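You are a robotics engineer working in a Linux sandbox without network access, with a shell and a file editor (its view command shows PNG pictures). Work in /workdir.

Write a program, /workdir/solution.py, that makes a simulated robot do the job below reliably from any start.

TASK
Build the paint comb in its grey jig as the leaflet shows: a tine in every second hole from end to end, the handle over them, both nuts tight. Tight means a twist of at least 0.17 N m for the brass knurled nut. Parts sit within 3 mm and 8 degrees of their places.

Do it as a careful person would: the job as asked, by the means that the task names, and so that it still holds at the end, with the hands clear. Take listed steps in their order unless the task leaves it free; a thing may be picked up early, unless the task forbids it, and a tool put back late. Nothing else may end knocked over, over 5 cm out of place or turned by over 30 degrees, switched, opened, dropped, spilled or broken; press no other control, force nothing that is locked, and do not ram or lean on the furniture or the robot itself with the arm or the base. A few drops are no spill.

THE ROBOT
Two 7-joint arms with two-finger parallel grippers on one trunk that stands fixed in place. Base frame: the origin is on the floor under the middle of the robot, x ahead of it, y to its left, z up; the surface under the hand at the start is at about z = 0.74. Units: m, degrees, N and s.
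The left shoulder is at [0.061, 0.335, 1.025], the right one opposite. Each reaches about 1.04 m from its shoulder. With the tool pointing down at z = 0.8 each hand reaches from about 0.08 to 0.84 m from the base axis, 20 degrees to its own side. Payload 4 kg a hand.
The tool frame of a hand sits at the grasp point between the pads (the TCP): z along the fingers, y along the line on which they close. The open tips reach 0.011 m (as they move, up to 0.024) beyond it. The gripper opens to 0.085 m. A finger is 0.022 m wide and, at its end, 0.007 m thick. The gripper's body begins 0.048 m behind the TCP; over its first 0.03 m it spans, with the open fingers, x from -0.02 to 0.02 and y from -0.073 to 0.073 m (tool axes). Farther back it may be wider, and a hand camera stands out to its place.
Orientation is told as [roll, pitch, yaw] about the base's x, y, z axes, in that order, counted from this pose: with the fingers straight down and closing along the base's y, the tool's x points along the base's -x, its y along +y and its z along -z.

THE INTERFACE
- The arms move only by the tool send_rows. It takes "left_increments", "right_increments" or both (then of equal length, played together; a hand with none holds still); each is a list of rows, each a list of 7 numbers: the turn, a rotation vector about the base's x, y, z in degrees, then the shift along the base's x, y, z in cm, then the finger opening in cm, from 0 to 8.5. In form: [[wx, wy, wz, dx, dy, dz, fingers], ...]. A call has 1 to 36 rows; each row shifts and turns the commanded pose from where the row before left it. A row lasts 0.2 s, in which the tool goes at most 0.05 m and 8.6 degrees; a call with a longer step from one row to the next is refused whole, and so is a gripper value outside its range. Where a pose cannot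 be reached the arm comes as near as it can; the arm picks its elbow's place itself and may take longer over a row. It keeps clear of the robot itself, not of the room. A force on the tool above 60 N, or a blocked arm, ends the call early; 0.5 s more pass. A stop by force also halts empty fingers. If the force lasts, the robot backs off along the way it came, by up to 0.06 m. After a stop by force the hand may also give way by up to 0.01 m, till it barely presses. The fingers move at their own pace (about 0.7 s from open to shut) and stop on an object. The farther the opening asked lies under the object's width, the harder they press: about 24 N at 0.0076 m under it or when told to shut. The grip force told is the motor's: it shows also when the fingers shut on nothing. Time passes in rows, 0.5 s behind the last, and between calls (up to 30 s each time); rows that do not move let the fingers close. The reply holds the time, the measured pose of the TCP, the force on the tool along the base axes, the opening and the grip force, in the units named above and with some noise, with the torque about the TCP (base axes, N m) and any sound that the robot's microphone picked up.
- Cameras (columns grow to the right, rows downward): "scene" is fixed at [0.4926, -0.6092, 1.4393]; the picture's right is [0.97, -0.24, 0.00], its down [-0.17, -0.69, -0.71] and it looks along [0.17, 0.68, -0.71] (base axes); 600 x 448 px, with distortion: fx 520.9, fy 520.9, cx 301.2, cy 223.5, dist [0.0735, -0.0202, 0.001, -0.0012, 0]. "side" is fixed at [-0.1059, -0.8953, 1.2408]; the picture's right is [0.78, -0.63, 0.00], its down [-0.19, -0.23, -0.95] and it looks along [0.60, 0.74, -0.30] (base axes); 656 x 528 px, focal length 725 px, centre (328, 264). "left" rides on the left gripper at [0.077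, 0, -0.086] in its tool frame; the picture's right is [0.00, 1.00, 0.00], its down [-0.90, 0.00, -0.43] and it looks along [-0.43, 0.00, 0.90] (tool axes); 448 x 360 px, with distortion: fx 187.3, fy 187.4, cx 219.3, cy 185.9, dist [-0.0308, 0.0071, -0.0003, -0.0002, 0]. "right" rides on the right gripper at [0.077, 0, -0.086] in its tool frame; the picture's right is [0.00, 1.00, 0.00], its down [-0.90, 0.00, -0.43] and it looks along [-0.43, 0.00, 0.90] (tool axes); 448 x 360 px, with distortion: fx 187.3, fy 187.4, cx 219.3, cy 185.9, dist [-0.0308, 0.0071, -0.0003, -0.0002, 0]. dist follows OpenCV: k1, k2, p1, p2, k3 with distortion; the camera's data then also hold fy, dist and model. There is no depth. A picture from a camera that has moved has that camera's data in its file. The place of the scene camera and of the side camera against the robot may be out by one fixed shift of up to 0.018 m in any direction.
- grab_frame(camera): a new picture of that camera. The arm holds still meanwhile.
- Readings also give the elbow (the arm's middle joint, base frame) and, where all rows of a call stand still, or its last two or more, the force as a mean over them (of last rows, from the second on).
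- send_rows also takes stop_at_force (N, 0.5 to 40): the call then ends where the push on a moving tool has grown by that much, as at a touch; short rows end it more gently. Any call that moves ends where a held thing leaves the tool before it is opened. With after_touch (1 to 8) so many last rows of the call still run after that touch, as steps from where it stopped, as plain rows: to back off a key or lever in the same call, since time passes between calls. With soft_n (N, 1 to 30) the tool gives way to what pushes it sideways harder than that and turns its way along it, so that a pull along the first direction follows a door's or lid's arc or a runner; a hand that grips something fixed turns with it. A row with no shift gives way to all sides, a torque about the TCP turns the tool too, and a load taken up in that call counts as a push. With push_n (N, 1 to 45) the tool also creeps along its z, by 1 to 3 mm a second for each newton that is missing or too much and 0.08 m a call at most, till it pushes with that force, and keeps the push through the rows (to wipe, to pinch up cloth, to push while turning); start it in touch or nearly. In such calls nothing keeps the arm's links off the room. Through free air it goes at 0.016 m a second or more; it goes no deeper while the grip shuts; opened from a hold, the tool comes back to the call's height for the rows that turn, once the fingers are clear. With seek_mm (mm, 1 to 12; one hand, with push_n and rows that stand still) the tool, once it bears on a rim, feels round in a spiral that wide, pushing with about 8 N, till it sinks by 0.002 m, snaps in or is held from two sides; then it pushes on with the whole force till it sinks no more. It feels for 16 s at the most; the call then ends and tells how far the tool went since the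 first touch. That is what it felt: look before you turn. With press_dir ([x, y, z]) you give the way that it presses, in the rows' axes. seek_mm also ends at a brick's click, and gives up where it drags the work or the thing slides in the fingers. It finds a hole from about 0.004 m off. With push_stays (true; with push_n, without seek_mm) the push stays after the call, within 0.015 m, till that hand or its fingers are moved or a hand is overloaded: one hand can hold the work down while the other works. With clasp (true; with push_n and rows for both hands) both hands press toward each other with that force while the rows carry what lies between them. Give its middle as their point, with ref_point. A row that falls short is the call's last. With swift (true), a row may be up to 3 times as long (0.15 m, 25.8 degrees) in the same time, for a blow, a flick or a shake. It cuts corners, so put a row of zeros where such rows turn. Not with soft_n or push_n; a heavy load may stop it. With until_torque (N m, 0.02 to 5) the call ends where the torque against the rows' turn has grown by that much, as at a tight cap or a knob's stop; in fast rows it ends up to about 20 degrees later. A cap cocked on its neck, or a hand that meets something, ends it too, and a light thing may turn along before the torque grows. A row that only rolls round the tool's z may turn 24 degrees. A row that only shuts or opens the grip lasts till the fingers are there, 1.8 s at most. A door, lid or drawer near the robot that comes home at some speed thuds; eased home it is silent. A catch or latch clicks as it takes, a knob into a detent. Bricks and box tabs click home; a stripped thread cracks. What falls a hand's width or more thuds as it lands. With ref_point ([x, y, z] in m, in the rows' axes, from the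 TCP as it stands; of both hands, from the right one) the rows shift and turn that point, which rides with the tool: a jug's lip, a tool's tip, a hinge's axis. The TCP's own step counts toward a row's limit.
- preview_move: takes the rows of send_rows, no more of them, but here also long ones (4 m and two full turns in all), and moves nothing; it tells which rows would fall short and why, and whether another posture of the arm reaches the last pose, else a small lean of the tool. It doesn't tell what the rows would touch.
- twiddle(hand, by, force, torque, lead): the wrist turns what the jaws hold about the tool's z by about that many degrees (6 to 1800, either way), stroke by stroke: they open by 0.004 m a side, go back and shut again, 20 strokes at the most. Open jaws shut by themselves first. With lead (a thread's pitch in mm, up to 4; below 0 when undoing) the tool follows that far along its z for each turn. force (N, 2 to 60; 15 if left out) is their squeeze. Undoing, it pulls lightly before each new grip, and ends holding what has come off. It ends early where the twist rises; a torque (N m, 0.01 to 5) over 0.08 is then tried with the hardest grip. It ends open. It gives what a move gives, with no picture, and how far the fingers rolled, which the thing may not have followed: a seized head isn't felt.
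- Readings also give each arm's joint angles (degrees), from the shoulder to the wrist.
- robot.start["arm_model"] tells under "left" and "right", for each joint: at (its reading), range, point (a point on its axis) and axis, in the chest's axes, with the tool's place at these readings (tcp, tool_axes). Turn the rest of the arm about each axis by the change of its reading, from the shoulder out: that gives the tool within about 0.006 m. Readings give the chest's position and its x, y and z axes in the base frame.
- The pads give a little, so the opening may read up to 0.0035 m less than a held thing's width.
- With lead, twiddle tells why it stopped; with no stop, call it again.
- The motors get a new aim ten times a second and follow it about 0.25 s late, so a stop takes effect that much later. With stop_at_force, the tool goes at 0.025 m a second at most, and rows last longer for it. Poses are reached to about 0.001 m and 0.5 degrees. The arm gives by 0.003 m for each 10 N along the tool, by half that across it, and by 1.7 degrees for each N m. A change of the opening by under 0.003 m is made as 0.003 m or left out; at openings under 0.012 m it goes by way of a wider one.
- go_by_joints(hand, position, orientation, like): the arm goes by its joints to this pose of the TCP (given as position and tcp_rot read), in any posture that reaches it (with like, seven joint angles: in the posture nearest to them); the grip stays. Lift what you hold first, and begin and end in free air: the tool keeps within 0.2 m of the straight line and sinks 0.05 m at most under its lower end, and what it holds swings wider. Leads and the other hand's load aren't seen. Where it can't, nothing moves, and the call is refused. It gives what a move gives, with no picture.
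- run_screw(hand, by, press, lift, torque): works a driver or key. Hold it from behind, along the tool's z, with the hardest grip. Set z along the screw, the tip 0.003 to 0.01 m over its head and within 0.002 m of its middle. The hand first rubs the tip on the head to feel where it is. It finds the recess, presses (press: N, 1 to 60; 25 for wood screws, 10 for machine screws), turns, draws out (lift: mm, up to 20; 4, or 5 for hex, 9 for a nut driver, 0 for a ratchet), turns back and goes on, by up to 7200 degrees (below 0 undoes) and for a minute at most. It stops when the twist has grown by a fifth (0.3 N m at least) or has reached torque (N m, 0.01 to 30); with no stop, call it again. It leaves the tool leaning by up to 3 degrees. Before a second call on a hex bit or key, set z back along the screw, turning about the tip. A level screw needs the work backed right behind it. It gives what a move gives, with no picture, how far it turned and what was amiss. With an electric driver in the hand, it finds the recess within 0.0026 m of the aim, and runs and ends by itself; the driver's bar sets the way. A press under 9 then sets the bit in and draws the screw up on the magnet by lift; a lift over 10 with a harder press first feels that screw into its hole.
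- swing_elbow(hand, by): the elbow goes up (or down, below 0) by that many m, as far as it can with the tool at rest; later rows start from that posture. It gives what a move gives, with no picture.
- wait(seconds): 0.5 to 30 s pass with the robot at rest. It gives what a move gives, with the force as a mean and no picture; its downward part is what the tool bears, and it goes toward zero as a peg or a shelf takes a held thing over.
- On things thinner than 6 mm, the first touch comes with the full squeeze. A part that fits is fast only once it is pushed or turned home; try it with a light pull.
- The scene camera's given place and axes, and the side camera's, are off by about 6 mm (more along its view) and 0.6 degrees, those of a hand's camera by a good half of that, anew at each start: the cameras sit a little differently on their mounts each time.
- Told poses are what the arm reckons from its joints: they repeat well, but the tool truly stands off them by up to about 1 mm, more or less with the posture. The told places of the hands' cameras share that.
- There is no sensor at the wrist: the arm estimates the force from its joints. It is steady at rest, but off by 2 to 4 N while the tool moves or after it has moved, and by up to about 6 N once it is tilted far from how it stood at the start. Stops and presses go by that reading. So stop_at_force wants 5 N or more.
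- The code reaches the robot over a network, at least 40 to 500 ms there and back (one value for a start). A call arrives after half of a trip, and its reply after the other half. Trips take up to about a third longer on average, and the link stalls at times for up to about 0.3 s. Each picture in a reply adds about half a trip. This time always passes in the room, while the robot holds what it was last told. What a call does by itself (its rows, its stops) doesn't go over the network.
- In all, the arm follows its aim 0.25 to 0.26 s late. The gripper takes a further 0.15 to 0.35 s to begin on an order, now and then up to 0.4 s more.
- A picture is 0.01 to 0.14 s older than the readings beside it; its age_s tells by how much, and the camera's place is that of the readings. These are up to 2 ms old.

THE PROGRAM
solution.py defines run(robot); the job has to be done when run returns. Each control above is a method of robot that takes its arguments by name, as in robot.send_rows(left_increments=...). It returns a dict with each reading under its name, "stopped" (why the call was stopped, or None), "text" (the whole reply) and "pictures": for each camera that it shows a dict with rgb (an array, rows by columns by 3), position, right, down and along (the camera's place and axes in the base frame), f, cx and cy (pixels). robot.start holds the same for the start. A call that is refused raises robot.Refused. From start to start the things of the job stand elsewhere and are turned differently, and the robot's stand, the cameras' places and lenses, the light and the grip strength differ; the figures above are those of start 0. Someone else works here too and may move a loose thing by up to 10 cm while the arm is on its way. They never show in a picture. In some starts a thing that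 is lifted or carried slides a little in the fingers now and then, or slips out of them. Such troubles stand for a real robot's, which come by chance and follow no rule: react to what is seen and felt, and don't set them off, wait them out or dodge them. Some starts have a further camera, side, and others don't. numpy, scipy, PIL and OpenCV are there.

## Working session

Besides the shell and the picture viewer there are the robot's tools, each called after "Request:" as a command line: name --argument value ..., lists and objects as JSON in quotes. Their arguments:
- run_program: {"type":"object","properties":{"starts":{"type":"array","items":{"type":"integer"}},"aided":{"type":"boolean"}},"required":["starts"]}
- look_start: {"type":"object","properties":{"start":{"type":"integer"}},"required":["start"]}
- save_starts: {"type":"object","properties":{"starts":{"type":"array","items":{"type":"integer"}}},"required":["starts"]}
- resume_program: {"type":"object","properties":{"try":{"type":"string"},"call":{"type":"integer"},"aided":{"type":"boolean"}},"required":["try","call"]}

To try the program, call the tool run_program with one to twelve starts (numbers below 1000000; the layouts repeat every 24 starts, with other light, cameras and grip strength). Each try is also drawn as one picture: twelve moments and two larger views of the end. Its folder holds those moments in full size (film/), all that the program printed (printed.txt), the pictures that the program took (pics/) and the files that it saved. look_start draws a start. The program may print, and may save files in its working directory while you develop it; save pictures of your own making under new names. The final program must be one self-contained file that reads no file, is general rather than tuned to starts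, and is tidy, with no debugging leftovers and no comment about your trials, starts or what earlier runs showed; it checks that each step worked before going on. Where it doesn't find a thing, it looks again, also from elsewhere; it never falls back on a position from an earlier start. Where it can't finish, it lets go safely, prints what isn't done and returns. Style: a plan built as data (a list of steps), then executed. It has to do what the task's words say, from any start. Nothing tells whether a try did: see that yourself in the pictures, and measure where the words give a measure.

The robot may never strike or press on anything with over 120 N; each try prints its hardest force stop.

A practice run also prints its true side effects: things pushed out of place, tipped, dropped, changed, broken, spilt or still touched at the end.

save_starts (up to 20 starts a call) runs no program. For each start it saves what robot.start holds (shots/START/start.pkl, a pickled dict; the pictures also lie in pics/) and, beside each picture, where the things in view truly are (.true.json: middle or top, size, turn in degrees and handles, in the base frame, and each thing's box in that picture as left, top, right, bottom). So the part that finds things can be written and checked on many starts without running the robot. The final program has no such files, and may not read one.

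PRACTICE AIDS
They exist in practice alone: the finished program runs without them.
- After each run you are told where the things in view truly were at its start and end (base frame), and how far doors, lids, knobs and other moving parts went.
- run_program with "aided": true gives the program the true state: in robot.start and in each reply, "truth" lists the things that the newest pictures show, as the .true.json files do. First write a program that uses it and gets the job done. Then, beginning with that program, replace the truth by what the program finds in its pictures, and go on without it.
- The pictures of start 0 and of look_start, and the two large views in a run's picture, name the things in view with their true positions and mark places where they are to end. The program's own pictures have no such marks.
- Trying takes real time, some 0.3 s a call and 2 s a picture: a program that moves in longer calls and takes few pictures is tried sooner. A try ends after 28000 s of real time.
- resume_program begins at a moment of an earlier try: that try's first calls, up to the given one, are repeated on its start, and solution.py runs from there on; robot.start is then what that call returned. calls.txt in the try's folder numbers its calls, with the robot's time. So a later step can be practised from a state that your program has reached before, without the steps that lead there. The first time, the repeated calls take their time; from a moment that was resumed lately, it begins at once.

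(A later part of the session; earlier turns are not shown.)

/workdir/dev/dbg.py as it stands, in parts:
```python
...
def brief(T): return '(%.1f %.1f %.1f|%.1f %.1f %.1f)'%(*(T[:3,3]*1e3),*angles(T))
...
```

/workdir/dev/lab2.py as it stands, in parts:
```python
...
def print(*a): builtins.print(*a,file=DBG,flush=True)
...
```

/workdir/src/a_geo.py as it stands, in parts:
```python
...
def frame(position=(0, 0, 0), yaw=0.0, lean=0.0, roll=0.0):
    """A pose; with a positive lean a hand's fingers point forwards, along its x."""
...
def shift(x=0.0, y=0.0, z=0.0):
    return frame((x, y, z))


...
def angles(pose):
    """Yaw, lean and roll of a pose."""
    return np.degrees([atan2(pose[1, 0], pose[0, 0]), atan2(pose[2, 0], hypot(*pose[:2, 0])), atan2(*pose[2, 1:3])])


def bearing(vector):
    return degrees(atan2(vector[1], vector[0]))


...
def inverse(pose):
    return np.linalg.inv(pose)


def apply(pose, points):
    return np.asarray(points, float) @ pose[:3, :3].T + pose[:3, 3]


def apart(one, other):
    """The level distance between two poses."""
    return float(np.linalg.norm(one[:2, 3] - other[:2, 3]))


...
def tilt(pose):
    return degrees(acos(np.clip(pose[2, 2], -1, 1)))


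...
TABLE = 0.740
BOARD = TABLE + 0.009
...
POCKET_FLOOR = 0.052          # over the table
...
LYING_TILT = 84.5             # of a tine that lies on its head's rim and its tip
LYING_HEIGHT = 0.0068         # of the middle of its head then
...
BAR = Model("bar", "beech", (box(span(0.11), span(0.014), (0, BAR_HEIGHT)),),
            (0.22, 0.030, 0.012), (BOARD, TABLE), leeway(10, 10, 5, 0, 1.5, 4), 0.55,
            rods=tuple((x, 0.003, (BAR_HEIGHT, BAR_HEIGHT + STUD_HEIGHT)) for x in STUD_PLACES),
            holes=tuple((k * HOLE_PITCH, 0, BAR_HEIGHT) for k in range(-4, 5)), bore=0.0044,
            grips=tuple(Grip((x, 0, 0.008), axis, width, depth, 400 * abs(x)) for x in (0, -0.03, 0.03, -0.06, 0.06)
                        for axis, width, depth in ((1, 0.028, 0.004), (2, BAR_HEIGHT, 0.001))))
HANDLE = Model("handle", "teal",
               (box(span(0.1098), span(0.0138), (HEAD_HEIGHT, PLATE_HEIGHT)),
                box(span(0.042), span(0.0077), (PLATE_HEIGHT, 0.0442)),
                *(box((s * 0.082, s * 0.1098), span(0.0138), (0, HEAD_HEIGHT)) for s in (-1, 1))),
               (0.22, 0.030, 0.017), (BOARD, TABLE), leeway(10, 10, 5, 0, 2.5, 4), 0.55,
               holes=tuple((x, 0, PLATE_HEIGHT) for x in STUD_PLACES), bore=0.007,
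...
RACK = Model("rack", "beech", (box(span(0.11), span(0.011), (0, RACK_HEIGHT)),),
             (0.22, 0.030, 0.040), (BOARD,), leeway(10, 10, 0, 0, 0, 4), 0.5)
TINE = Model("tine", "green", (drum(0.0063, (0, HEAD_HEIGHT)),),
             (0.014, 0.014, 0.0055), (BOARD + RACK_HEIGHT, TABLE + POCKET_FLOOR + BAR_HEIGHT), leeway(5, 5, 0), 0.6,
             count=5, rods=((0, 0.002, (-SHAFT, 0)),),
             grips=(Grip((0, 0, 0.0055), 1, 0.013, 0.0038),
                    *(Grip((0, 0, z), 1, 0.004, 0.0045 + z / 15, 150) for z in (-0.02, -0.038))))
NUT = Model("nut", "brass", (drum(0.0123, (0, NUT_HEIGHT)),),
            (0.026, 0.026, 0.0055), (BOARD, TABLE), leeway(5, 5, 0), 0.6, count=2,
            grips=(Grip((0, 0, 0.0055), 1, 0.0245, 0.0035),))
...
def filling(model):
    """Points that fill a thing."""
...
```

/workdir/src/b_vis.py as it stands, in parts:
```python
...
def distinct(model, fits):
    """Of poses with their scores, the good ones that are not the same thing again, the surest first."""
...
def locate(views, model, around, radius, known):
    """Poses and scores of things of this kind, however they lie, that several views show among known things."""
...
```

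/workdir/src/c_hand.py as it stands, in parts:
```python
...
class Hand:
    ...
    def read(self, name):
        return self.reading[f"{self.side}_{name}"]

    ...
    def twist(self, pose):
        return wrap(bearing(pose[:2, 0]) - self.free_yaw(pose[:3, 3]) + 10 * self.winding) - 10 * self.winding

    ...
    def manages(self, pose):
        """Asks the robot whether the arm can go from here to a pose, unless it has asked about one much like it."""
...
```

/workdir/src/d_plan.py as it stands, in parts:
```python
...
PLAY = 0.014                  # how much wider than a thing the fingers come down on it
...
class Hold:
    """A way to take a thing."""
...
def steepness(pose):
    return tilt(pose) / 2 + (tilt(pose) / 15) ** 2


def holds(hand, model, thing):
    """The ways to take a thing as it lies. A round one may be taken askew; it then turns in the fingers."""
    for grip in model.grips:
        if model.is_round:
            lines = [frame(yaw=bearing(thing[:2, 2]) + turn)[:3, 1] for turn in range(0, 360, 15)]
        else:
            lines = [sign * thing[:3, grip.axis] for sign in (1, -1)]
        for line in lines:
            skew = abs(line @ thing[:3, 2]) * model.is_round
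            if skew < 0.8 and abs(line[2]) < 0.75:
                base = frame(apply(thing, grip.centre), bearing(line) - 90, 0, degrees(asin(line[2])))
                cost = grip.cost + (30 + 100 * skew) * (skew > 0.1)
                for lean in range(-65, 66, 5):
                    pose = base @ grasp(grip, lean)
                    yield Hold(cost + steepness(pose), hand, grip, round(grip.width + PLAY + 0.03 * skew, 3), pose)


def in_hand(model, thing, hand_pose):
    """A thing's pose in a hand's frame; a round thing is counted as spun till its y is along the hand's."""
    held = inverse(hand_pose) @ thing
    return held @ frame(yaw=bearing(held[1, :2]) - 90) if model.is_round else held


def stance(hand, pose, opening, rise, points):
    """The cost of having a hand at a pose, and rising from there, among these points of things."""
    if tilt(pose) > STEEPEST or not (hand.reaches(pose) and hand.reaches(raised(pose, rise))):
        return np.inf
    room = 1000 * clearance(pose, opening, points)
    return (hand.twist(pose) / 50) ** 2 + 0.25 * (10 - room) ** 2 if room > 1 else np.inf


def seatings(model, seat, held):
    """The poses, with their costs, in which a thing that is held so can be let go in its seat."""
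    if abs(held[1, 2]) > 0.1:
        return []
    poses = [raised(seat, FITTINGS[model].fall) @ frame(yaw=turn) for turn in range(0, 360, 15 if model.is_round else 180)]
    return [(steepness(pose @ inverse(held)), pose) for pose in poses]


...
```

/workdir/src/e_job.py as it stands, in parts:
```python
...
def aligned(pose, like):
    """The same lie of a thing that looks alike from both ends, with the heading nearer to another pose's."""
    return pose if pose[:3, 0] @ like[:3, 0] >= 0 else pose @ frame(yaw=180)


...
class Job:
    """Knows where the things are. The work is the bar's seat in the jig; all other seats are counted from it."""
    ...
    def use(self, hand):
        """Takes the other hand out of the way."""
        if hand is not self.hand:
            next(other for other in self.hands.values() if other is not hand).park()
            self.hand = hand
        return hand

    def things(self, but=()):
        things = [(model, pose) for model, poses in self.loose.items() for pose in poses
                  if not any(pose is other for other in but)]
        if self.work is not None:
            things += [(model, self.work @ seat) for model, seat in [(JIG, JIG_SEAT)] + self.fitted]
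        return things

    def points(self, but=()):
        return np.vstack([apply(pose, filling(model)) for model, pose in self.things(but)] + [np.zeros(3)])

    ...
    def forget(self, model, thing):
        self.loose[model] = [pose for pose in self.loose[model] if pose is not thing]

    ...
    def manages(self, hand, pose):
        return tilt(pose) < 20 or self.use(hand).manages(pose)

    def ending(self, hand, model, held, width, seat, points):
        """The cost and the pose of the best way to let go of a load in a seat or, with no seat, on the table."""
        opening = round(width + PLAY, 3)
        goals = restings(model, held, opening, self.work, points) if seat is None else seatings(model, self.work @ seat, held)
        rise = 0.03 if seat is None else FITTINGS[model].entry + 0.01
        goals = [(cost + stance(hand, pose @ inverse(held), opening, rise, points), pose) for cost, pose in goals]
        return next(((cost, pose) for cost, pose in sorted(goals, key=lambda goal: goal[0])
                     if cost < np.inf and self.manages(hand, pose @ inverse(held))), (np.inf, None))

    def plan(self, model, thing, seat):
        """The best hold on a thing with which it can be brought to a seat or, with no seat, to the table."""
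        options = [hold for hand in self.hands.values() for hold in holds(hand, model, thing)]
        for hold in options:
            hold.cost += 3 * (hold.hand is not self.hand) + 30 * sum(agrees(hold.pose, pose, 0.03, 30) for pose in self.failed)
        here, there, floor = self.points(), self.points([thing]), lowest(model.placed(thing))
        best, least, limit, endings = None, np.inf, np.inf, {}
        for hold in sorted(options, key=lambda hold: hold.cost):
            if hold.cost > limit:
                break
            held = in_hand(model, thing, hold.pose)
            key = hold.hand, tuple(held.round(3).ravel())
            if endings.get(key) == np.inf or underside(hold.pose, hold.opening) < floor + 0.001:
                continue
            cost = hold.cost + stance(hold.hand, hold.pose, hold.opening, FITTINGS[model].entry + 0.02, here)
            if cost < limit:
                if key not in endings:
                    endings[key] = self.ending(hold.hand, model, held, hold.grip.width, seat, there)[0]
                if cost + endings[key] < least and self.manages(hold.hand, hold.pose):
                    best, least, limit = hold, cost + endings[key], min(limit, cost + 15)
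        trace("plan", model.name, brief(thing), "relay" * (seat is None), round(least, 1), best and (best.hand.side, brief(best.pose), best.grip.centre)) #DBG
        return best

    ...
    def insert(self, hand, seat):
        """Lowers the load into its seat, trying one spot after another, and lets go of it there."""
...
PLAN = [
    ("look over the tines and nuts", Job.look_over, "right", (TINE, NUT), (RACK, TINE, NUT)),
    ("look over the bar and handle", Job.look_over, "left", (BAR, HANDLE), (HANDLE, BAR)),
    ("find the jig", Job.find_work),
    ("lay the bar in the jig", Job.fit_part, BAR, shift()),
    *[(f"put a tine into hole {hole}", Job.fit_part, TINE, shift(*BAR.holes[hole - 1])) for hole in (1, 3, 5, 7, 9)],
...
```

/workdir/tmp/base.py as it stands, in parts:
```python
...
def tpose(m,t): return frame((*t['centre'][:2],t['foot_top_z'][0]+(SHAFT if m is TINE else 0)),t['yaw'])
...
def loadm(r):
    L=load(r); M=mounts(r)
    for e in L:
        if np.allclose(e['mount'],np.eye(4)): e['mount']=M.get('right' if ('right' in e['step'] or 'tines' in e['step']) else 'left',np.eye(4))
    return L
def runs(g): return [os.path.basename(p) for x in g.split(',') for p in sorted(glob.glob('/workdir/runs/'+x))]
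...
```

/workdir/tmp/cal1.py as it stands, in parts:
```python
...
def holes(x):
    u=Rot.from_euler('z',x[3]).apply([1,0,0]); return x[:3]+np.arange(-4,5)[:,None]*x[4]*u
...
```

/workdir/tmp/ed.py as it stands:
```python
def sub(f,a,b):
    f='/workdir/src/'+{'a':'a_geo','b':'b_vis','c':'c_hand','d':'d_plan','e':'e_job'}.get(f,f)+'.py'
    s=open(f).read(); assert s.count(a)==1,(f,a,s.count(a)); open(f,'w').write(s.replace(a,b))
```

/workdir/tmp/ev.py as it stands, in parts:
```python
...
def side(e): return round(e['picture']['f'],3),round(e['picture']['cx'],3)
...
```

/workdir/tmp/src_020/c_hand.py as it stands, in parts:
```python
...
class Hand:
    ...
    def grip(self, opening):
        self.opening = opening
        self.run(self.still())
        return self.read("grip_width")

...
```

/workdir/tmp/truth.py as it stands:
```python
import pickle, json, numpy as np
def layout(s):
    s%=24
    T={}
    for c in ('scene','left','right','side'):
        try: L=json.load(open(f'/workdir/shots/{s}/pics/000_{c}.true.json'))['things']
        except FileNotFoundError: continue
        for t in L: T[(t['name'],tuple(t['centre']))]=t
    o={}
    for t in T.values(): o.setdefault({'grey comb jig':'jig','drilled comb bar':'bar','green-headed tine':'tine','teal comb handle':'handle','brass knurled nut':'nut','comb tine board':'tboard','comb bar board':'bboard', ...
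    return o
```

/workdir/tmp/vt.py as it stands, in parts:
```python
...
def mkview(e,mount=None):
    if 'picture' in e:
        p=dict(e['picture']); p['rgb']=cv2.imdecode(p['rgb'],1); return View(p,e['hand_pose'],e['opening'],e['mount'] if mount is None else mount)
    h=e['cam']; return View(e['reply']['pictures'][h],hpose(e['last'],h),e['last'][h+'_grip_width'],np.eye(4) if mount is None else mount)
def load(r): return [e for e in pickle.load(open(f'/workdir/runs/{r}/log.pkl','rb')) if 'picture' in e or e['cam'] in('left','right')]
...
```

```bash
cd /workdir && cat > tmp/mock.py <<'E'
import sys; sys.path.insert(0,'/workdir/tmp')
exec(open('/workdir/tmp/base.py').read())
from truth import layout
class Mock:
    class Refused(Exception): pass
    def __init__(s,n): s.start=pickle.load(open(f'/workdir/shots/{n}/start.pkl','rb')); s.previews=0
    def preview_move(s,**k): s.previews+=1; return {'text':'every row is in reach'}
def mkjob(n):
    o=layout(n); job=Job(Mock(n)); job.use=lambda h:h
    j=o['jig'][0]; job.work=frame((*j['centre'][:2],TABLE+POCKET_FLOOR),j['yaw'])
    job.work=aligned(job.work,frame(yaw=bearing(job.work[:3,3]-job.hands['left'].shoulder)))
    for k,m in(('bar',BAR),('handle',HANDLE),('tine',TINE),('nut',NUT)): job.loose[m]=[tpose(m,t) for t in o.get(k,[])]
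    b=o['bar'][0]
    if b['tilt']==90: job.loose[BAR]=[frame((*b['centre'][:2],b['centre'][2]),b['yaw'],0,90)@shift(z=-.0235)]
    H=np.array([p[:3,3] for p in job.loose[TINE]]); job.loose[RACK]=[frame((*H.mean(0)[:2],BOARD),bearing(np.linalg.svd(H-H.mean(0))[2][0]))]
    job.hand=job.hands['left']; return job
def desc(job,m,thing,seat):
    t0=time.time(); job.robot.previews=0; h=job.plan(m,thing,seat); s=seat
    if h is None: h=job.plan(m,thing,None); s=None
    if h is None: return 'NONE',None
    job.hand=h.hand; held=in_hand(m,thing,h.pose); c,e=job.ending(h.hand,m,held,h.grip.width,s,job.points([thing])); E=e@inverse(held)
    f=lambda P:'%d/%d/%d'%(h.hand.twist(P),*np.round(angles(P)[1:]))
    return f"{h.hand.side[0]}{'' if h.grip is m.grips[0] else np.round(h.grip.centre,3)} {f(h.pose)}>{f(E)}"+(f" REST{brief(e)}" if s is None else '')+(f" {time.time()-t0:.1f}s" if time.time()-t0>1.5 else '')+(f" p{job.robot.previews}" if job.robot.previews else ''),(e if s is None else None)
E
cat > tmp/p1.py <<'E'
exec(open('/workdir/tmp/mock.py').read())
def one(n):
    job=mkjob(n); out=[]
    for name,act,*a in PLAN:
        if act is Job.fit_part:
            m,seat=a
            if not job.loose[m]: out.append('-'); continue
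            thing=min(job.loose[m],key=lambda p:apart(p,job.work@seat)); d,_=desc(job,m,thing,seat); out.append(m.name[0].upper()+':'+d); job.forget(m,thing); job.fitted.append((m,seat))
    return f'{n} '+' | '.join(out)
for o in Pool(2).map(one,range(24)): print(o)
E
time python tmp/p1.py
```

```text
0 B:l 18/0/0>-63/0/0 p2 | T:r 0/-10/0>36/-10/0 p8 | T:r -1/-5/0>-6/-5/0 p3 | T:r 2/0/0>-4/0/0 | T:r -3/0/0>-1/0/0 p2 | T:r 3/0/0>45/0/0 | H:l 20/0/0>-63/0/0 | N:r 51/-10/0>4/-10/0 p4 | N:r -21/0/0>2/0/0 p1
1 B:l -21/0/0>-73/0/0 | T:l 5/-10/0>-79/-10/0 p4 | T:l 3/-20/0>-1/-20/0 p10 | T:l 7/-5/0>1/-5/0 p1 | T:r 11/-15/0>-6/-15/0 p8 | T:l 10/0/0>-52/0/0 p3 | H:l -18/0/0>-73/0/0 p1 | N:l -43/-15/0>-6/-15/0 p2 | N:l -17/-10/0>-5/-10/0 p4
2 B:l -16/0/0>-73/0/0 | T:l 7/-15/0>-64/-15/0 p5 | T:l 9/-10/0>-1/-10/0 p5 | T:r -1/-20/0>6/-20/0 p10 | T:l 11/0/0>4/0/0 p2 | T:r 0/-15/0>41/-15/0 p4 | H:l -34/0/0>-73/0/0 | N:r -10/-30/0>1/-30/0 p13 | N:r 3/-10/0>-2/-10/0 p5
3 B:l -10/0/0>34/0/0 | T:r -4/0/0>-14/0/0 p1 | T:r -2/0/0>1/0/0 p1 | T:r -1/0/0>3/0/0 p1 | T:r 0/-5/0>4/-5/0 p1 | T:l -13/0/0>16/0/0 p2 | H:l 29/0/0>34/0/0 | N:l -48/0/0>-5/0/0 | N:r 48/-15/0>6/-15/0 p5
4 B:l[-0.03  0.    0.01] 5/-5/0>-13/-3/-50 REST(430.4 95.7 750.9|135.0 0.0 40.0) p16 | T:l 7/-30/0>-76/-30/0 p13 | T:l 9/-20/0>1/-20/0 p10 | T:r 2/-20/0>-3/-20/0 p8 | T:l -2/-10/0>7/-10/0 p9 | T:r 4/-15/0>31/-15/0 p5 | H:l -55/-10/0>-70/-10/0 p4 | N:l -15/-30/0>-3/-30/0 p9 | N:r -20/-10/0>2/-10/0 p4
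5 B:l -9/0/0>9/0/0 | T:l 10/0/0>-3/0/0 | T:l 7/-5/0>-4/-5/0 p1 | T:r -5/-10/0>-2/-10/0 p7 | T:r -4/-10/0>0/-10/0 p4 | T:r -2/-15/0>-13/-15/0 p5 | H:l -22/0/0>9/0/0 | N:l -29/-20/0>-3/-20/0 p3 | N:l 28/-15/0>-6/-15/0 p7
6 B:l -28/0/0>56/0/0 | T:r -4/0/0>-4/0/0 p1 | T:r -2/0/0>-4/0/0 p1 | T:r -1/-5/0>-3/-5/0 p3 | T:r 0/-10/0>-3/-10/0 p4 | T:l -13/0/0>36/0/0 p2 | H:l -8/0/0>56/0/0 | N:l -34/0/0>4/0/0 p1 | N:r 6/-20/0>-3/-20/0 p9
7 B:l -2/0/0>-70/0/0 | T:l -6/-15/0>-61/-15/0 p5 | T:l 7/-25/0>1/-25/0 p14 | T:l 10/-10/0>4/-10/0 p4 | T:r 2/-15/0>0/-15/0 p5 | T:r 3/-15/0>31/-15/0 p4 | H:l -43/-10/0>-70/-10/0 p2 | N:r 33/-30/0>6/-30/0 p7 | N:r 36/-10/0>2/-10/0 p5
8 B:l -13/0/0>36/0/0 | T:l 6/0/0>25/0/0 | T:l 3/-10/0>-6/-10/0 p3 | T:l 2/-20/0>6/-20/0 p12 | T:l 0/-25/0>4/-25/0 p13 | T:l 8/-5/0>18/-5/0 p2 | H:l -45/0/0>36/0/0 | N:l -4/-5/0>-2/-5/0 p1 | N:r 14/-35/0>0/-35/0 p8
9 B:l -14/0/0>-82/0/0 | T:l -1/-5/0>76/-5/0 p1 | T:l 0/0/0>4/0/0 | T:l -3/-10/0>-7/-10/0 p2 | T:l -4/-20/0>-4/-20/0 p8 | T:l 3/0/0>-60/0/0 | H:l -13/0/0>-82/0/0 p1 | N:l -9/0/0>0/0/0 | N:l 2/-15/0>1/-15/0 p7
10 B:l -76/0/0>26/0/0 | T:l 6/0/0>14/0/0 | T:r 6/-5/0>-1/-5/0 p4 | T:r -6/-10/0>0/-10/0 p4 | T:r -5/-15/0>0/-15/0 p6 | T:l 9/-10/0>23/-10/0 p7 | H:l 78/0/0>26/0/0 | N:r 57/0/0>-4/0/0 p1 | N:l 27/-10/0>-6/-10/0 p6
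11 B:l -2/0/0>-69/0/0 | T:l 7/-25/0>-60/-25/0 p12 | T:r 15/-15/0>-7/-15/0 p10 | T:r 16/-15/0>-5/-15/0 p5 | T:r 14/-10/0>-2/-10/0 p5 | T:l -14/-5/0>-48/-5/0 p2 | H:l -11/0/0>-69/0/0 | N:l -10/-15/0>-2/-15/0 p5 | N:r 78/-5/0>1/-5/0 p1
12 B:l 28/0/0>-67/0/0 | T:l 10/-10/0>-74/-10/0 p4 | T:l 13/-5/0>4/-5/0 p1 | T:r -1/-5/0>-7/-5/0 p5 | T:r -6/0/0>-5/0/0 p1 | T:r 0/0/0>42/0/0 | H:l 67/0/0>-67/0/0 | N:l -49/0/0>-1/0/0 p2 | N:r 70/0/0>-1/0/0 p2
13 B:l 10/0/0>-63/0/0 p2 | T:r 1/-10/0>36/-10/0 p8 | T:r 0/-5/0>-6/-5/0 p3 | T:r 2/0/0>-4/0/0 | T:r -2/0/0>-1/0/0 | T:r 3/0/0>45/0/0 | H:l -23/0/0>-63/0/0 | N:r 66/-10/0>4/-10/0 p4 | N:r -20/0/0>2/0/0
14 B:l -6/0/0>-73/0/0 | T:l 6/-15/0>-64/-15/0 p5 | T:l 9/-5/0>-1/-5/0 p1 | T:l 5/-20/0>1/-20/0 p9 | T:l 11/0/0>4/0/0 p2 | T:r 0/-15/0>41/-15/0 p4 | H:l 13/0/0>-73/0/0 | N:l 17/0/0>-6/0/0 | N:r 4/-10/0>-2/-10/0 p5
15 B:l -44/0/0>-73/0/0 | T:l 19/-10/0>-79/-10/0 p3 | T:l 2/-15/0>-1/-15/0 p7 | T:l 22/-5/0>1/-5/0 p1 | T:r 10/-15/0>-6/-15/0 p7 | T:l -19/0/0>-52/0/0 p2 | H:l 3/0/0>-73/0/0 p2 | N:l 7/-25/0>-6/-25/0 p12 | N:l 12/-10/0>-5/-10/0 p4
16 B:l 7/0/0>-71/0/0 | T:l -19/-10/0>-78/-10/0 p5 | T:r 13/-15/0>2/-15/0 p10 | T:l -17/-5/0>3/-5/0 p5 | T:r 14/-5/0>6/-5/0 p3 | T:l -14/0/0>-50/0/0 p2 | H:l -13/0/0>-71/0/0 | N:l -44/-5/0>-5/-5/0 p2 | N:r 48/0/0>-4/0/0 p2
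17 B:l -23/0/0>-81/0/0 | T:l 18/-5/0>76/-5/0 p1 | T:l 5/0/0>5/0/0 p1 | T:l 16/-10/0>-6/-10/0 p3 | T:l 8/0/0>-3/0/0 | T:r 7/-15/0>17/-15/0 p9 | H:l -29/0/0>-81/0/0 | N:l 11/-5/0>0/-5/0 p1 | N:r -1/-10/0>4/-10/0 p6
18 B:l -8/0/0>-65/0/0 p2 | T:l 10/-20/0>-55/-20/0 p11 | T:r 2/-10/0>-4/-10/0 p5 | T:r 0/-10/0>-1/-10/0 p5 | T:r 3/-5/0>0/-5/0 p3 | T:r -1/0/0>47/0/0 p3 | H:l 22/0/0>-65/0/0 | N:r 80/-15/0>7/-15/0 p4 | N:r 8/0/0>4/0/0
19 B:l 11/0/0>-76/0/0 | T:l 4/0/0>-68/0/0 | T:l 7/0/0>-4/0/0 | T:l 2/-10/0>-1/-10/0 p4 | T:l 9/0/0>1/0/0 | T:r 7/-10/0>35/-10/0 p6 | H:l -79/0/0>-76/0/0 | N:l -60/0/0>4/0/0 p1 | N:l 27/0/0>6/0/0
20 B:l 14/0/0>-77/0/0 | T:l 19/-10/0>-84/-10/0 p2 | T:l 2/-15/0>-5/-15/0 p5 | T:l 21/-5/0>-2/-5/0 p1 | T:r 10/-20/0>5/-20/0 p10 | T:l -20/0/0>-56/0/0 p2 | H:l 2/0/0>-77/0/0 | N:l 7/-25/0>3/-25/0 p10 | N:l 12/-10/0>5/-10/0 p3
21 B:l -6/0/0>-71/0/0 p4 | T:l 6/-5/0>-63/-5/0 p2 | T:l 9/0/0>0/0/0 p2 | T:l 4/-10/0>3/-10/0 p4 | T:l 12/0/0>6/0/0 p2 | T:r -5/-5/0>53/-5/0 p5 | H:l 45/0/0>-71/0/0 | N:l -53/0/0>-5/0/0 p2 | N:r 43/0/0>-4/0/0 p1
22 B:l -19/0/0>0/0/0 | T:l 6/0/0>0/0/0 | T:l 3/0/0>0/0/0 | T:l 1/-5/0>0/-5/0 p2 | T:l 0/-15/0>0/-15/0 p6 | T:l -1/-20/0>0/-20/0 p7 | H:l 43/0/0>0/0/0 | N:l 24/-5/0>0/-5/0 p2 | N:l 20/-20/0>0/-20/0 p3
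23 B:l 1/0/0>-74/0/0 | T:l 5/-25/0>-65/-25/0 p9 | T:l 7/-15/0>-2/-15/0 p5 | T:r 0/-25/0>-6/-25/0 p15 | T:l 9/-10/0>3/-10/0 p9 | T:r 0/-20/0>28/-20/0 p6 | H:l 56/0/0>-74/0/0 | N:l 27/-25/0>-7/-25/0 p9 | N:r -23/-15/0>0/-15/0 p5
real	0m15.080s
user	0m27.977s
sys	0m0.191s
```

```bash
cd /workdir && python - <<'E'
exec(open('tmp/ed.py').read())
sub('e','''        return tilt(pose) < 20 or self.use(hand).manages(pose)''','''        _, lean, roll = angles(pose)
        return -37 < lean < 15 and abs(roll) < 15 or self.use(hand).manages(pose)''')
sub('e','''    def ending(self, hand, model, held, width, seat, points):''','''    def ending(self, hand, model, held, width, seat, points, limit=np.inf):''')
sub('e','''        goals = [(cost + stance(hand, pose @ inverse(held), opening, rise, points), pose) for cost, pose in goals]
''','''        goals = [(cost + stance(hand, pose @ inverse(held), opening, rise, points), pose) for cost, pose in goals if cost < limit]
''')
sub('e','''                     if cost < np.inf and self.manages''','''                     if cost < limit and self.manages''')
sub('e','''hold.grip.width, seat, there)[0]''','''hold.grip.width, seat, there, least - hold.cost)[0]''')
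E
cat > tmp/p2.py <<'E'
exec(open('/workdir/tmp/mock.py').read())
def lying(x,y,z,yaw,lean=LYING_TILT): return frame((x,y,z+LYING_HEIGHT),yaw,lean)@shift(*-TINE.middle)
def one(k):
    rg=np.random.default_rng(k); n=k%24; job=mkjob(n); job.loose[BAR]=[]; job.fitted=[(BAR,shift())]; h=rg.integers(0,5)
    job.fitted+=[(TINE,shift(*BAR.holes[2*i])) for i in range(h)]; seat=shift(*BAR.holes[2*h])
    while True:
        p=rg.uniform(-1,1,2)*((.08,.03) if k%2 else (.2,.15)); onp=abs(p[0])<.135 and abs(p[1])<.05
        w=apply(job.work,(*p,0)); T=lying(w[0],w[1],.75 if onp else TABLE,rg.uniform(0,360))
        P=job.points(); P=P[P[:,2]>.7505]
        if cKDTree(P).query(apply(T,filling(TINE)))[0].min()>.005 and w[0]<.82: break
    job.loose[TINE]=[T]; o=inverse(job.work)@T
    d,rest=desc(job,TINE,T,seat); s=f'{k} L{n} ({w[0]:.2f},{w[1]:.2f}) head>{bearing(T[:2,2]):.0f} | w({p[0]*1e3:.0f},{p[1]*1e3:.0f}) {bearing(o[:2,2]):.0f} | {d}'
    if rest is not None:
        job.loose[TINE]=[rest]; s+=' || '+desc(job,TINE,rest,seat)[0]
    return s
for o in Pool(2).map(one,range(int(sys.argv[1]),int(sys.argv[2]))): print(o)
E
time python tmp/p2.py 0 40
```

```text
0 L0 (0.49,0.14) head>-174 | w(-92,-138) -84 | r -42/-40/0>-117/45/0 p16
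1 L1 (0.68,0.16) head>-170 | w(-15,3) -80 | l[ 0.    0.   -0.04] 8/0/0>-72/0/1 REST(400.0 160.5 746.6|90.0 -84.5 0.0) || l 115/30/0>32/-55/0 p9
2 L2 (0.77,0.23) head>-147 | w(-81,94) -57 | l 41/-5/0>-63/-5/0 REST(400.0 160.5 746.6|90.0 -84.5 0.0) || r 33/20/0>57/-64/0 p7
3 L3 (0.57,0.05) head>-139 | w(-54,14) -146 | l[ 0.    0.   -0.04] 80/40/0>-30/40/-2 REST(400.0 54.5 746.6|90.0 -84.5 0.0) p7 || r 40/35/0>-25/-50/0 p14
4 L4 (0.72,-0.06) head>-25 | w(161,-7) 65 | NONE
5 L5 (0.72,0.05) head>-77 | w(49,1) -63 | l -8/-5/0>-5/-1/4 REST(400.0 54.5 746.6|90.0 84.5 0.0) p2 || l -49/35/0>9/-49/0 p11
6 L6 (0.60,0.01) head>-45 | w(-63,-39) -77 | l -13/15/0>-50/-70/0 p2
7 L7 (0.74,0.04) head>-99 | w(64,17) -9 | NONE
8 L8 (0.68,0.03) head>-8 | w(-51,-118) -29 | l 18/0/0>-60/0/0 REST(400.0 149.5 746.6|90.0 84.5 0.0) || l -59/35/0>36/-49/0 p10
9 L9 (0.70,0.22) head>130 | w(35,25) -140 | l[ 0.    0.   -0.04] 7/0/0>-27/-4/-4 REST(400.0 260.5 747.4|90.0 -84.5 0.0) || l 100/30/0>23/-55/0 p8
10 L10 (0.56,0.16) head>-126 | w(-117,99) -129 | l -106/30/0>25/-55/0 p8
11 L11 (0.68,0.10) head>-170 | w(-0,6) -80 | l 16/-65/0>-70/-65/3 REST(400.0 110.5 746.6|90.0 -84.5 0.0) p3 || r 36/30/0>21/-55/0 p11
12 L12 (0.53,-0.08) head>-115 | w(179,-93) -25 | l -74/25/0>41/-60/0 p9
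13 L13 (0.65,-0.01) head>-86 | w(57,19) 4 | NONE
14 L14 (0.74,0.21) head>130 | w(-56,61) -140 | l[ 0.    0.   -0.02] -38/0/0>-60/0/0 REST(400.0 160.5 746.6|90.0 -84.5 0.0) || r 33/20/0>18/-64/0 p8
15 L15 (0.67,0.10) head>-164 | w(51,-9) -74 | l 7/-60/0>-90/-61/6 REST(400.0 160.5 746.6|90.0 -84.5 0.0) p5 || r 33/20/0>57/-64/0 p6
16 L16 (0.51,0.18) head>-55 | w(-28,-122) 35 | l -35/15/0>34/-69/0 p5
17 L17 (0.64,0.23) head>-174 | w(18,14) -84 | l[ 0.    0.   -0.02] 14/5/0>-74/5/0 REST(400.0 260.5 746.6|90.0 -84.5 0.0) || l 100/30/0>27/-55/0 p8
18 L18 (0.61,-0.04) head>-150 | w(87,-66) -60 | l 64/-50/0>118/34/0 p7
19 L19 (0.61,0.13) head>-158 | w(68,-14) -68 | NONE
20 L20 (0.56,0.22) head>8 | w(-16,-113) 98 | l 21/0/0>-66/0/0 REST(400.0 189.5 746.6|90.0 84.5 0.0) || l -65/35/0>-73/-49/0 p12
21 L21 (0.64,0.13) head>-148 | w(17,13) -58 | l[ 0.    0.   -0.04] 33/0/0>-72/0/1 REST(400.0 160.5 746.6|90.0 -84.5 0.0) || l 115/30/0>30/-55/0 p9
22 L22 (0.53,0.08) head>55 | w(-120,-123) 70 | l -96/-35/0>-103/50/0 p2
23 L23 (0.71,0.13) head>-139 | w(23,-22) -49 | l 44/-55/0>-78/-55/2 REST(400.0 160.5 746.6|90.0 -84.5 0.0) p8 || r 33/20/0>20/-64/0 p8
24 L0 (0.65,0.09) head>2 | w(-38,22) 92 | l[ 0.    0.   -0.02] 26/-55/0>-52/-55/0 REST(400.0 39.5 746.6|90.0 84.5 0.0) p7 || l -47/35/0>40/-49/0 p12
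25 L1 (0.66,0.10) head>-99 | w(46,-23) -9 | NONE
26 L2 (0.55,0.26) head>77 | w(-106,-130) 167 | l 85/35/0>-69/-50/0 p8
27 L3 (0.60,0.02) head>-64 | w(-30,-23) -71 | r 84/-50/0>-73/34/0 p8
28 L4 (0.81,-0.05) head>-168 | w(154,80) -78 | r -9/-25/0>-119/60/0 p3
29 L5 (0.64,0.04) head>-94 | w(-19,-29) -80 | r 53/-50/0>135/34/0 p8
30 L6 (0.67,-0.04) head>33 | w(-28,-122) 1 | r 7/0/0>38/0/0 REST(400.0 87.5 746.6|-90.0 84.5 0.0) || r 37/35/0>-4/-49/0 p9
31 L7 (0.70,0.07) head>-162 | w(28,-28) -72 | l 41/-40/0>-98/45/0 p13
32 L8 (0.72,0.14) head>-64 | w(29,-37) -85 | l -61/5/0>-75/5/-1 REST(400.0 149.5 746.6|90.0 84.5 0.0) || l -59/35/0>34/-49/0 p10
33 L9 (0.70,0.24) head>-88 | w(11,24) 2 | NONE
34 L10 (0.67,0.16) head>137 | w(-6,87) 134 | l -26/-35/0>87/49/0 p5
35 L11 (0.70,0.11) head>161 | w(-7,26) -109 | l[ 0.    0.   -0.02] 0/0/0>-54/0/0 REST(400.0 110.5 746.6|90.0 -84.5 0.0) || r 36/30/0>21/-55/0 p11
36 L12 (0.75,0.14) head>-35 | w(-41,118) 55 | l -18/-5/0>-53/-5/0 REST(400.0 89.5 746.6|90.0 84.5 0.0) || l -52/35/0>35/-49/0 p12
37 L13 (0.60,0.02) head>73 | w(26,-26) 163 | r -5/-60/0>-10/-56/-7 REST(400.0 60.5 746.6|-90.0 84.5 0.0) p6 || r 39/35/0>6/-49/0 p9
38 L14 (0.74,0.25) head>48 | w(-100,66) 138 | l 10/0/0>72/4/-4 REST(400.0 160.5 746.6|-90.0 84.5 0.0) || l 115/30/0>29/-54/0 p9
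39 L15 (0.66,0.14) head>-70 | w(6,-22) 20 | l -7/-50/0>-11/-46/6 REST(400.0 139.5 746.6|90.0 84.5 0.0) p5 || l -58/35/0>-69/-49/0 p11
real	0m12.022s
user	0m20.514s
sys	0m0.122s
```

```bash
cd /workdir && python - <<'E'
exec(open('tmp/ed.py').read())
sub('e','''            hold.cost += 3 * (hold.hand is not self.hand) + 30''','''            hold.cost += 4 * (hold.hand is not self.hand) + 30''')
sub('e','''                    best, least, limit = hold, cost + endings[key], min(limit, cost + 15)
''','''                    best, least = hold, cost + endings[key]
                    limit = min(limit, cost + 10 if seat is None else least)
''')
sub('d','''    return [(steepness(pose @ inverse(held)), pose) for pose in poses]
''','''    return [(steepness(pose @ inverse(held)), pose) for pose in poses if tilt(pose @ inverse(held)) < 52]
''')
sub('d','''                    yield Hold(cost + steepness(pose), hand, grip, round(grip.width + PLAY + 0.03 * skew, 3), pose)''',
'''                    yield Hold(cost + steepness(pose) + max(lean, 0) / 2, hand, grip,
                               round(grip.width + PLAY + 0.03 * skew, 3), pose)''')
E
cat > tmp/p3.py <<'E'
exec(open('/workdir/tmp/mock.py').read())
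def one(r):
    L=loadm(r); K=[i for i,e in enumerate(L) if e['step'].startswith('drop') and e['opening']>.08 and .94<e['hand_pose'][2,3]<.98]
    if not K: return []
    job=mkjob(int(r.split('start')[1])%24); job.loose[BAR]=[]; job.fitted=[(BAR,shift())]; job.loose[TINE]=[]; seen=[]; out=[]
    for i in range(0,len(K)-2,3):
        V=[mkview(L[k]) for k in K[i:i+3]]; around=frame(np.mean([L[k]['hand_pose'][:3,3] for k in K[i:i+3]],0))
        for T in distinct(TINE,locate(V,TINE,around,.2,job.things(job.loose[TINE]))):
            if tilt(T)>30 and all(apart(T,o)>.012 for o in seen):
                seen.append(T); job.loose[TINE]=[T]; o=inverse(job.work)@T
                out.append(f'{r[9:]} ({T[0,3]:.2f},{T[1,3]:.2f}) t{tilt(T):.0f} w({o[0,3]*1e3:.0f},{o[1,3]*1e3:.0f},{o[2,3]*1e3:.0f}) {bearing(o[:2,2]):.0f} | '+desc(job,TINE,T,shift(*BAR.holes[4]))[0])
    return out
for o in sum(Pool(2).map(one,runs('020*')),[]): print(o)
E
python tmp/p3.py; grep -a -h DROP runs/020_start{9,12,15,18,30}/debug.txt | grep tine | cut -c1-40 | tr '\n' ';'
```

```text
12 (0.60,0.08) t84 w(22,-28,-37) 160 | l 50/-45/0>76/-41/-5 REST(400.0 110.5 746.6|-90.0 84.5 0.0) p6
12 (0.70,0.06) t93 w(37,76,-45) 125 | l 57/0/0>-53/-9/0 REST(400.0 89.5 746.6|90.0 84.5 0.0)
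12 (0.62,-0.06) t103 w(155,-12,-44) -170 | r 73/-10/0>37/-29/0 REST(400.0 110.5 746.6|-90.0 84.5 0.0) p1
15 (0.66,0.10) t65 w(47,-23,-35) 174 | NONE
15 (0.65,0.19) t84 w(-41,-24,-37) 32 | l 1/-40/0>-12/-36/5 REST(400.0 139.5 746.6|90.0 84.5 0.0) p2
15 (0.81,0.09) t142 w(64,131,-41) 60 | l -11/-20/0>-60/0/0 REST(400.0 146.8 752.4|-90.0 18.0 180.0)
15 (0.77,0.44) t72 w(-292,88,-38) -27 | l 55/-35/0>-86/37/0 p6
15 (0.68,0.12) t54 w(30,-2,17) 13 | l -57/-10/0>-58/20/0 REST(400.0 139.5 746.6|90.0 84.5 0.0) p2
18 (0.71,0.20) t146 w(-155,28,-41) 163 | l 84/0/0>-50/-61/0 REST(400.0 39.5 750.7|90.0 84.5 0.0) p3
18 (0.77,-0.17) t42 w(217,92,26) -158 | l -33/-40/0>39/2/0 p1
18 (0.56,0.10) t84 w(-50,-117,-46) -82 | l 33/-40/0>-93/44/0 p6
18 (0.76,0.12) t84 w(-71,82,-46) -95 | l 12/-5/0>-51/-5/0 REST(400.0 60.5 746.6|90.0 -84.5 0.0)
30 (0.59,0.02) t74 w(-66,-30,-38) 12 | NONE
30 (0.70,-0.10) t76 w(-30,-190,-38) -98 | r -86/0/0>38/8/0 REST(400.0 87.5 746.6|-90.0 84.5 0.0)
30 (0.68,0.07) t67 w(41,-40,-38) 75 | r 74/-35/0>38/-18/0 REST(400.0 87.5 746.6|-90.0 84.5 0.0)
9 (0.63,-0.00) t149 w(252,-49,16) -5 | l -63/0/0>-76/-64/0 REST(400.0 239.5 750.8|90.0 84.5 0.0) p4
9 (0.64,0.22) t84 w(25,-33,-37) 168 | l 43/-45/0>54/-41/-5 REST(400.0 260.5 746.6|-90.0 84.5 0.0) p7
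9 (0.68,0.05) t84 w(199,7,-37) -90 | l -4/-5/0>77/-7/3 REST(400.0 239.5 746.6|-90.0 -84.5 0.0)
 102.0 #58 DROP tine row 8 of 18 (579.0 ; 135.3 #76 DROP tine row 12 of 13 (629.0; 167.0 #94 DROP tine row 9 of 12 (678.0 ; 199.5 #113 DROP tine row 8 of 11 (728.0; 230.0 #130 DROP tine row 3 of 13 (777.0; 106.4 #61 DROP tine row 6 of 14 (528.0 ; 135.2 #78 DROP tine row 0 of 13 (578.0 ; 171.4 #96 DROP tine row 6 of 12 (627.0 ; 202.7 #114 DROP tine row 2 of 11 (677.0; 235.2 #132 DROP tine row 13 of 14 (727.; 113.4 #60 DROP tine row 10 of 14 (568.0; 148.4 #80 DROP tine row 5 of 13 (618.0 ; 182.7 #98 DROP tine row 10 of 11 (667.0; 215.3 #115 DROP tine row 9 of 10 (716.0; 253.4 #134 DROP tine row 6 of 11 (767.0;  99.6 #57 DROP tine row 9 of 14 (570.0 ; 131.5 #75 DROP tine row 11 of 12 (621.0; 162.1 #92 DROP tine row 10 of 11 (671.0; 192.3 #109 DROP tine row 6 of 11 (722.0; 223.1 #126 DROP tine row 11 of 14 (771.; 100.6 #57 DROP tine row 6 of 13 (528.0 ; 137.2 #75 DROP tine row 10 of 11 (579.0; 169.2 #93 DROP tine row 9 of 11 (628.0 ; 202.3 #112 DROP tine row 5 of 12 (677.0; 234.4 #130 DROP tine row 4 of 12 (727.0;
```

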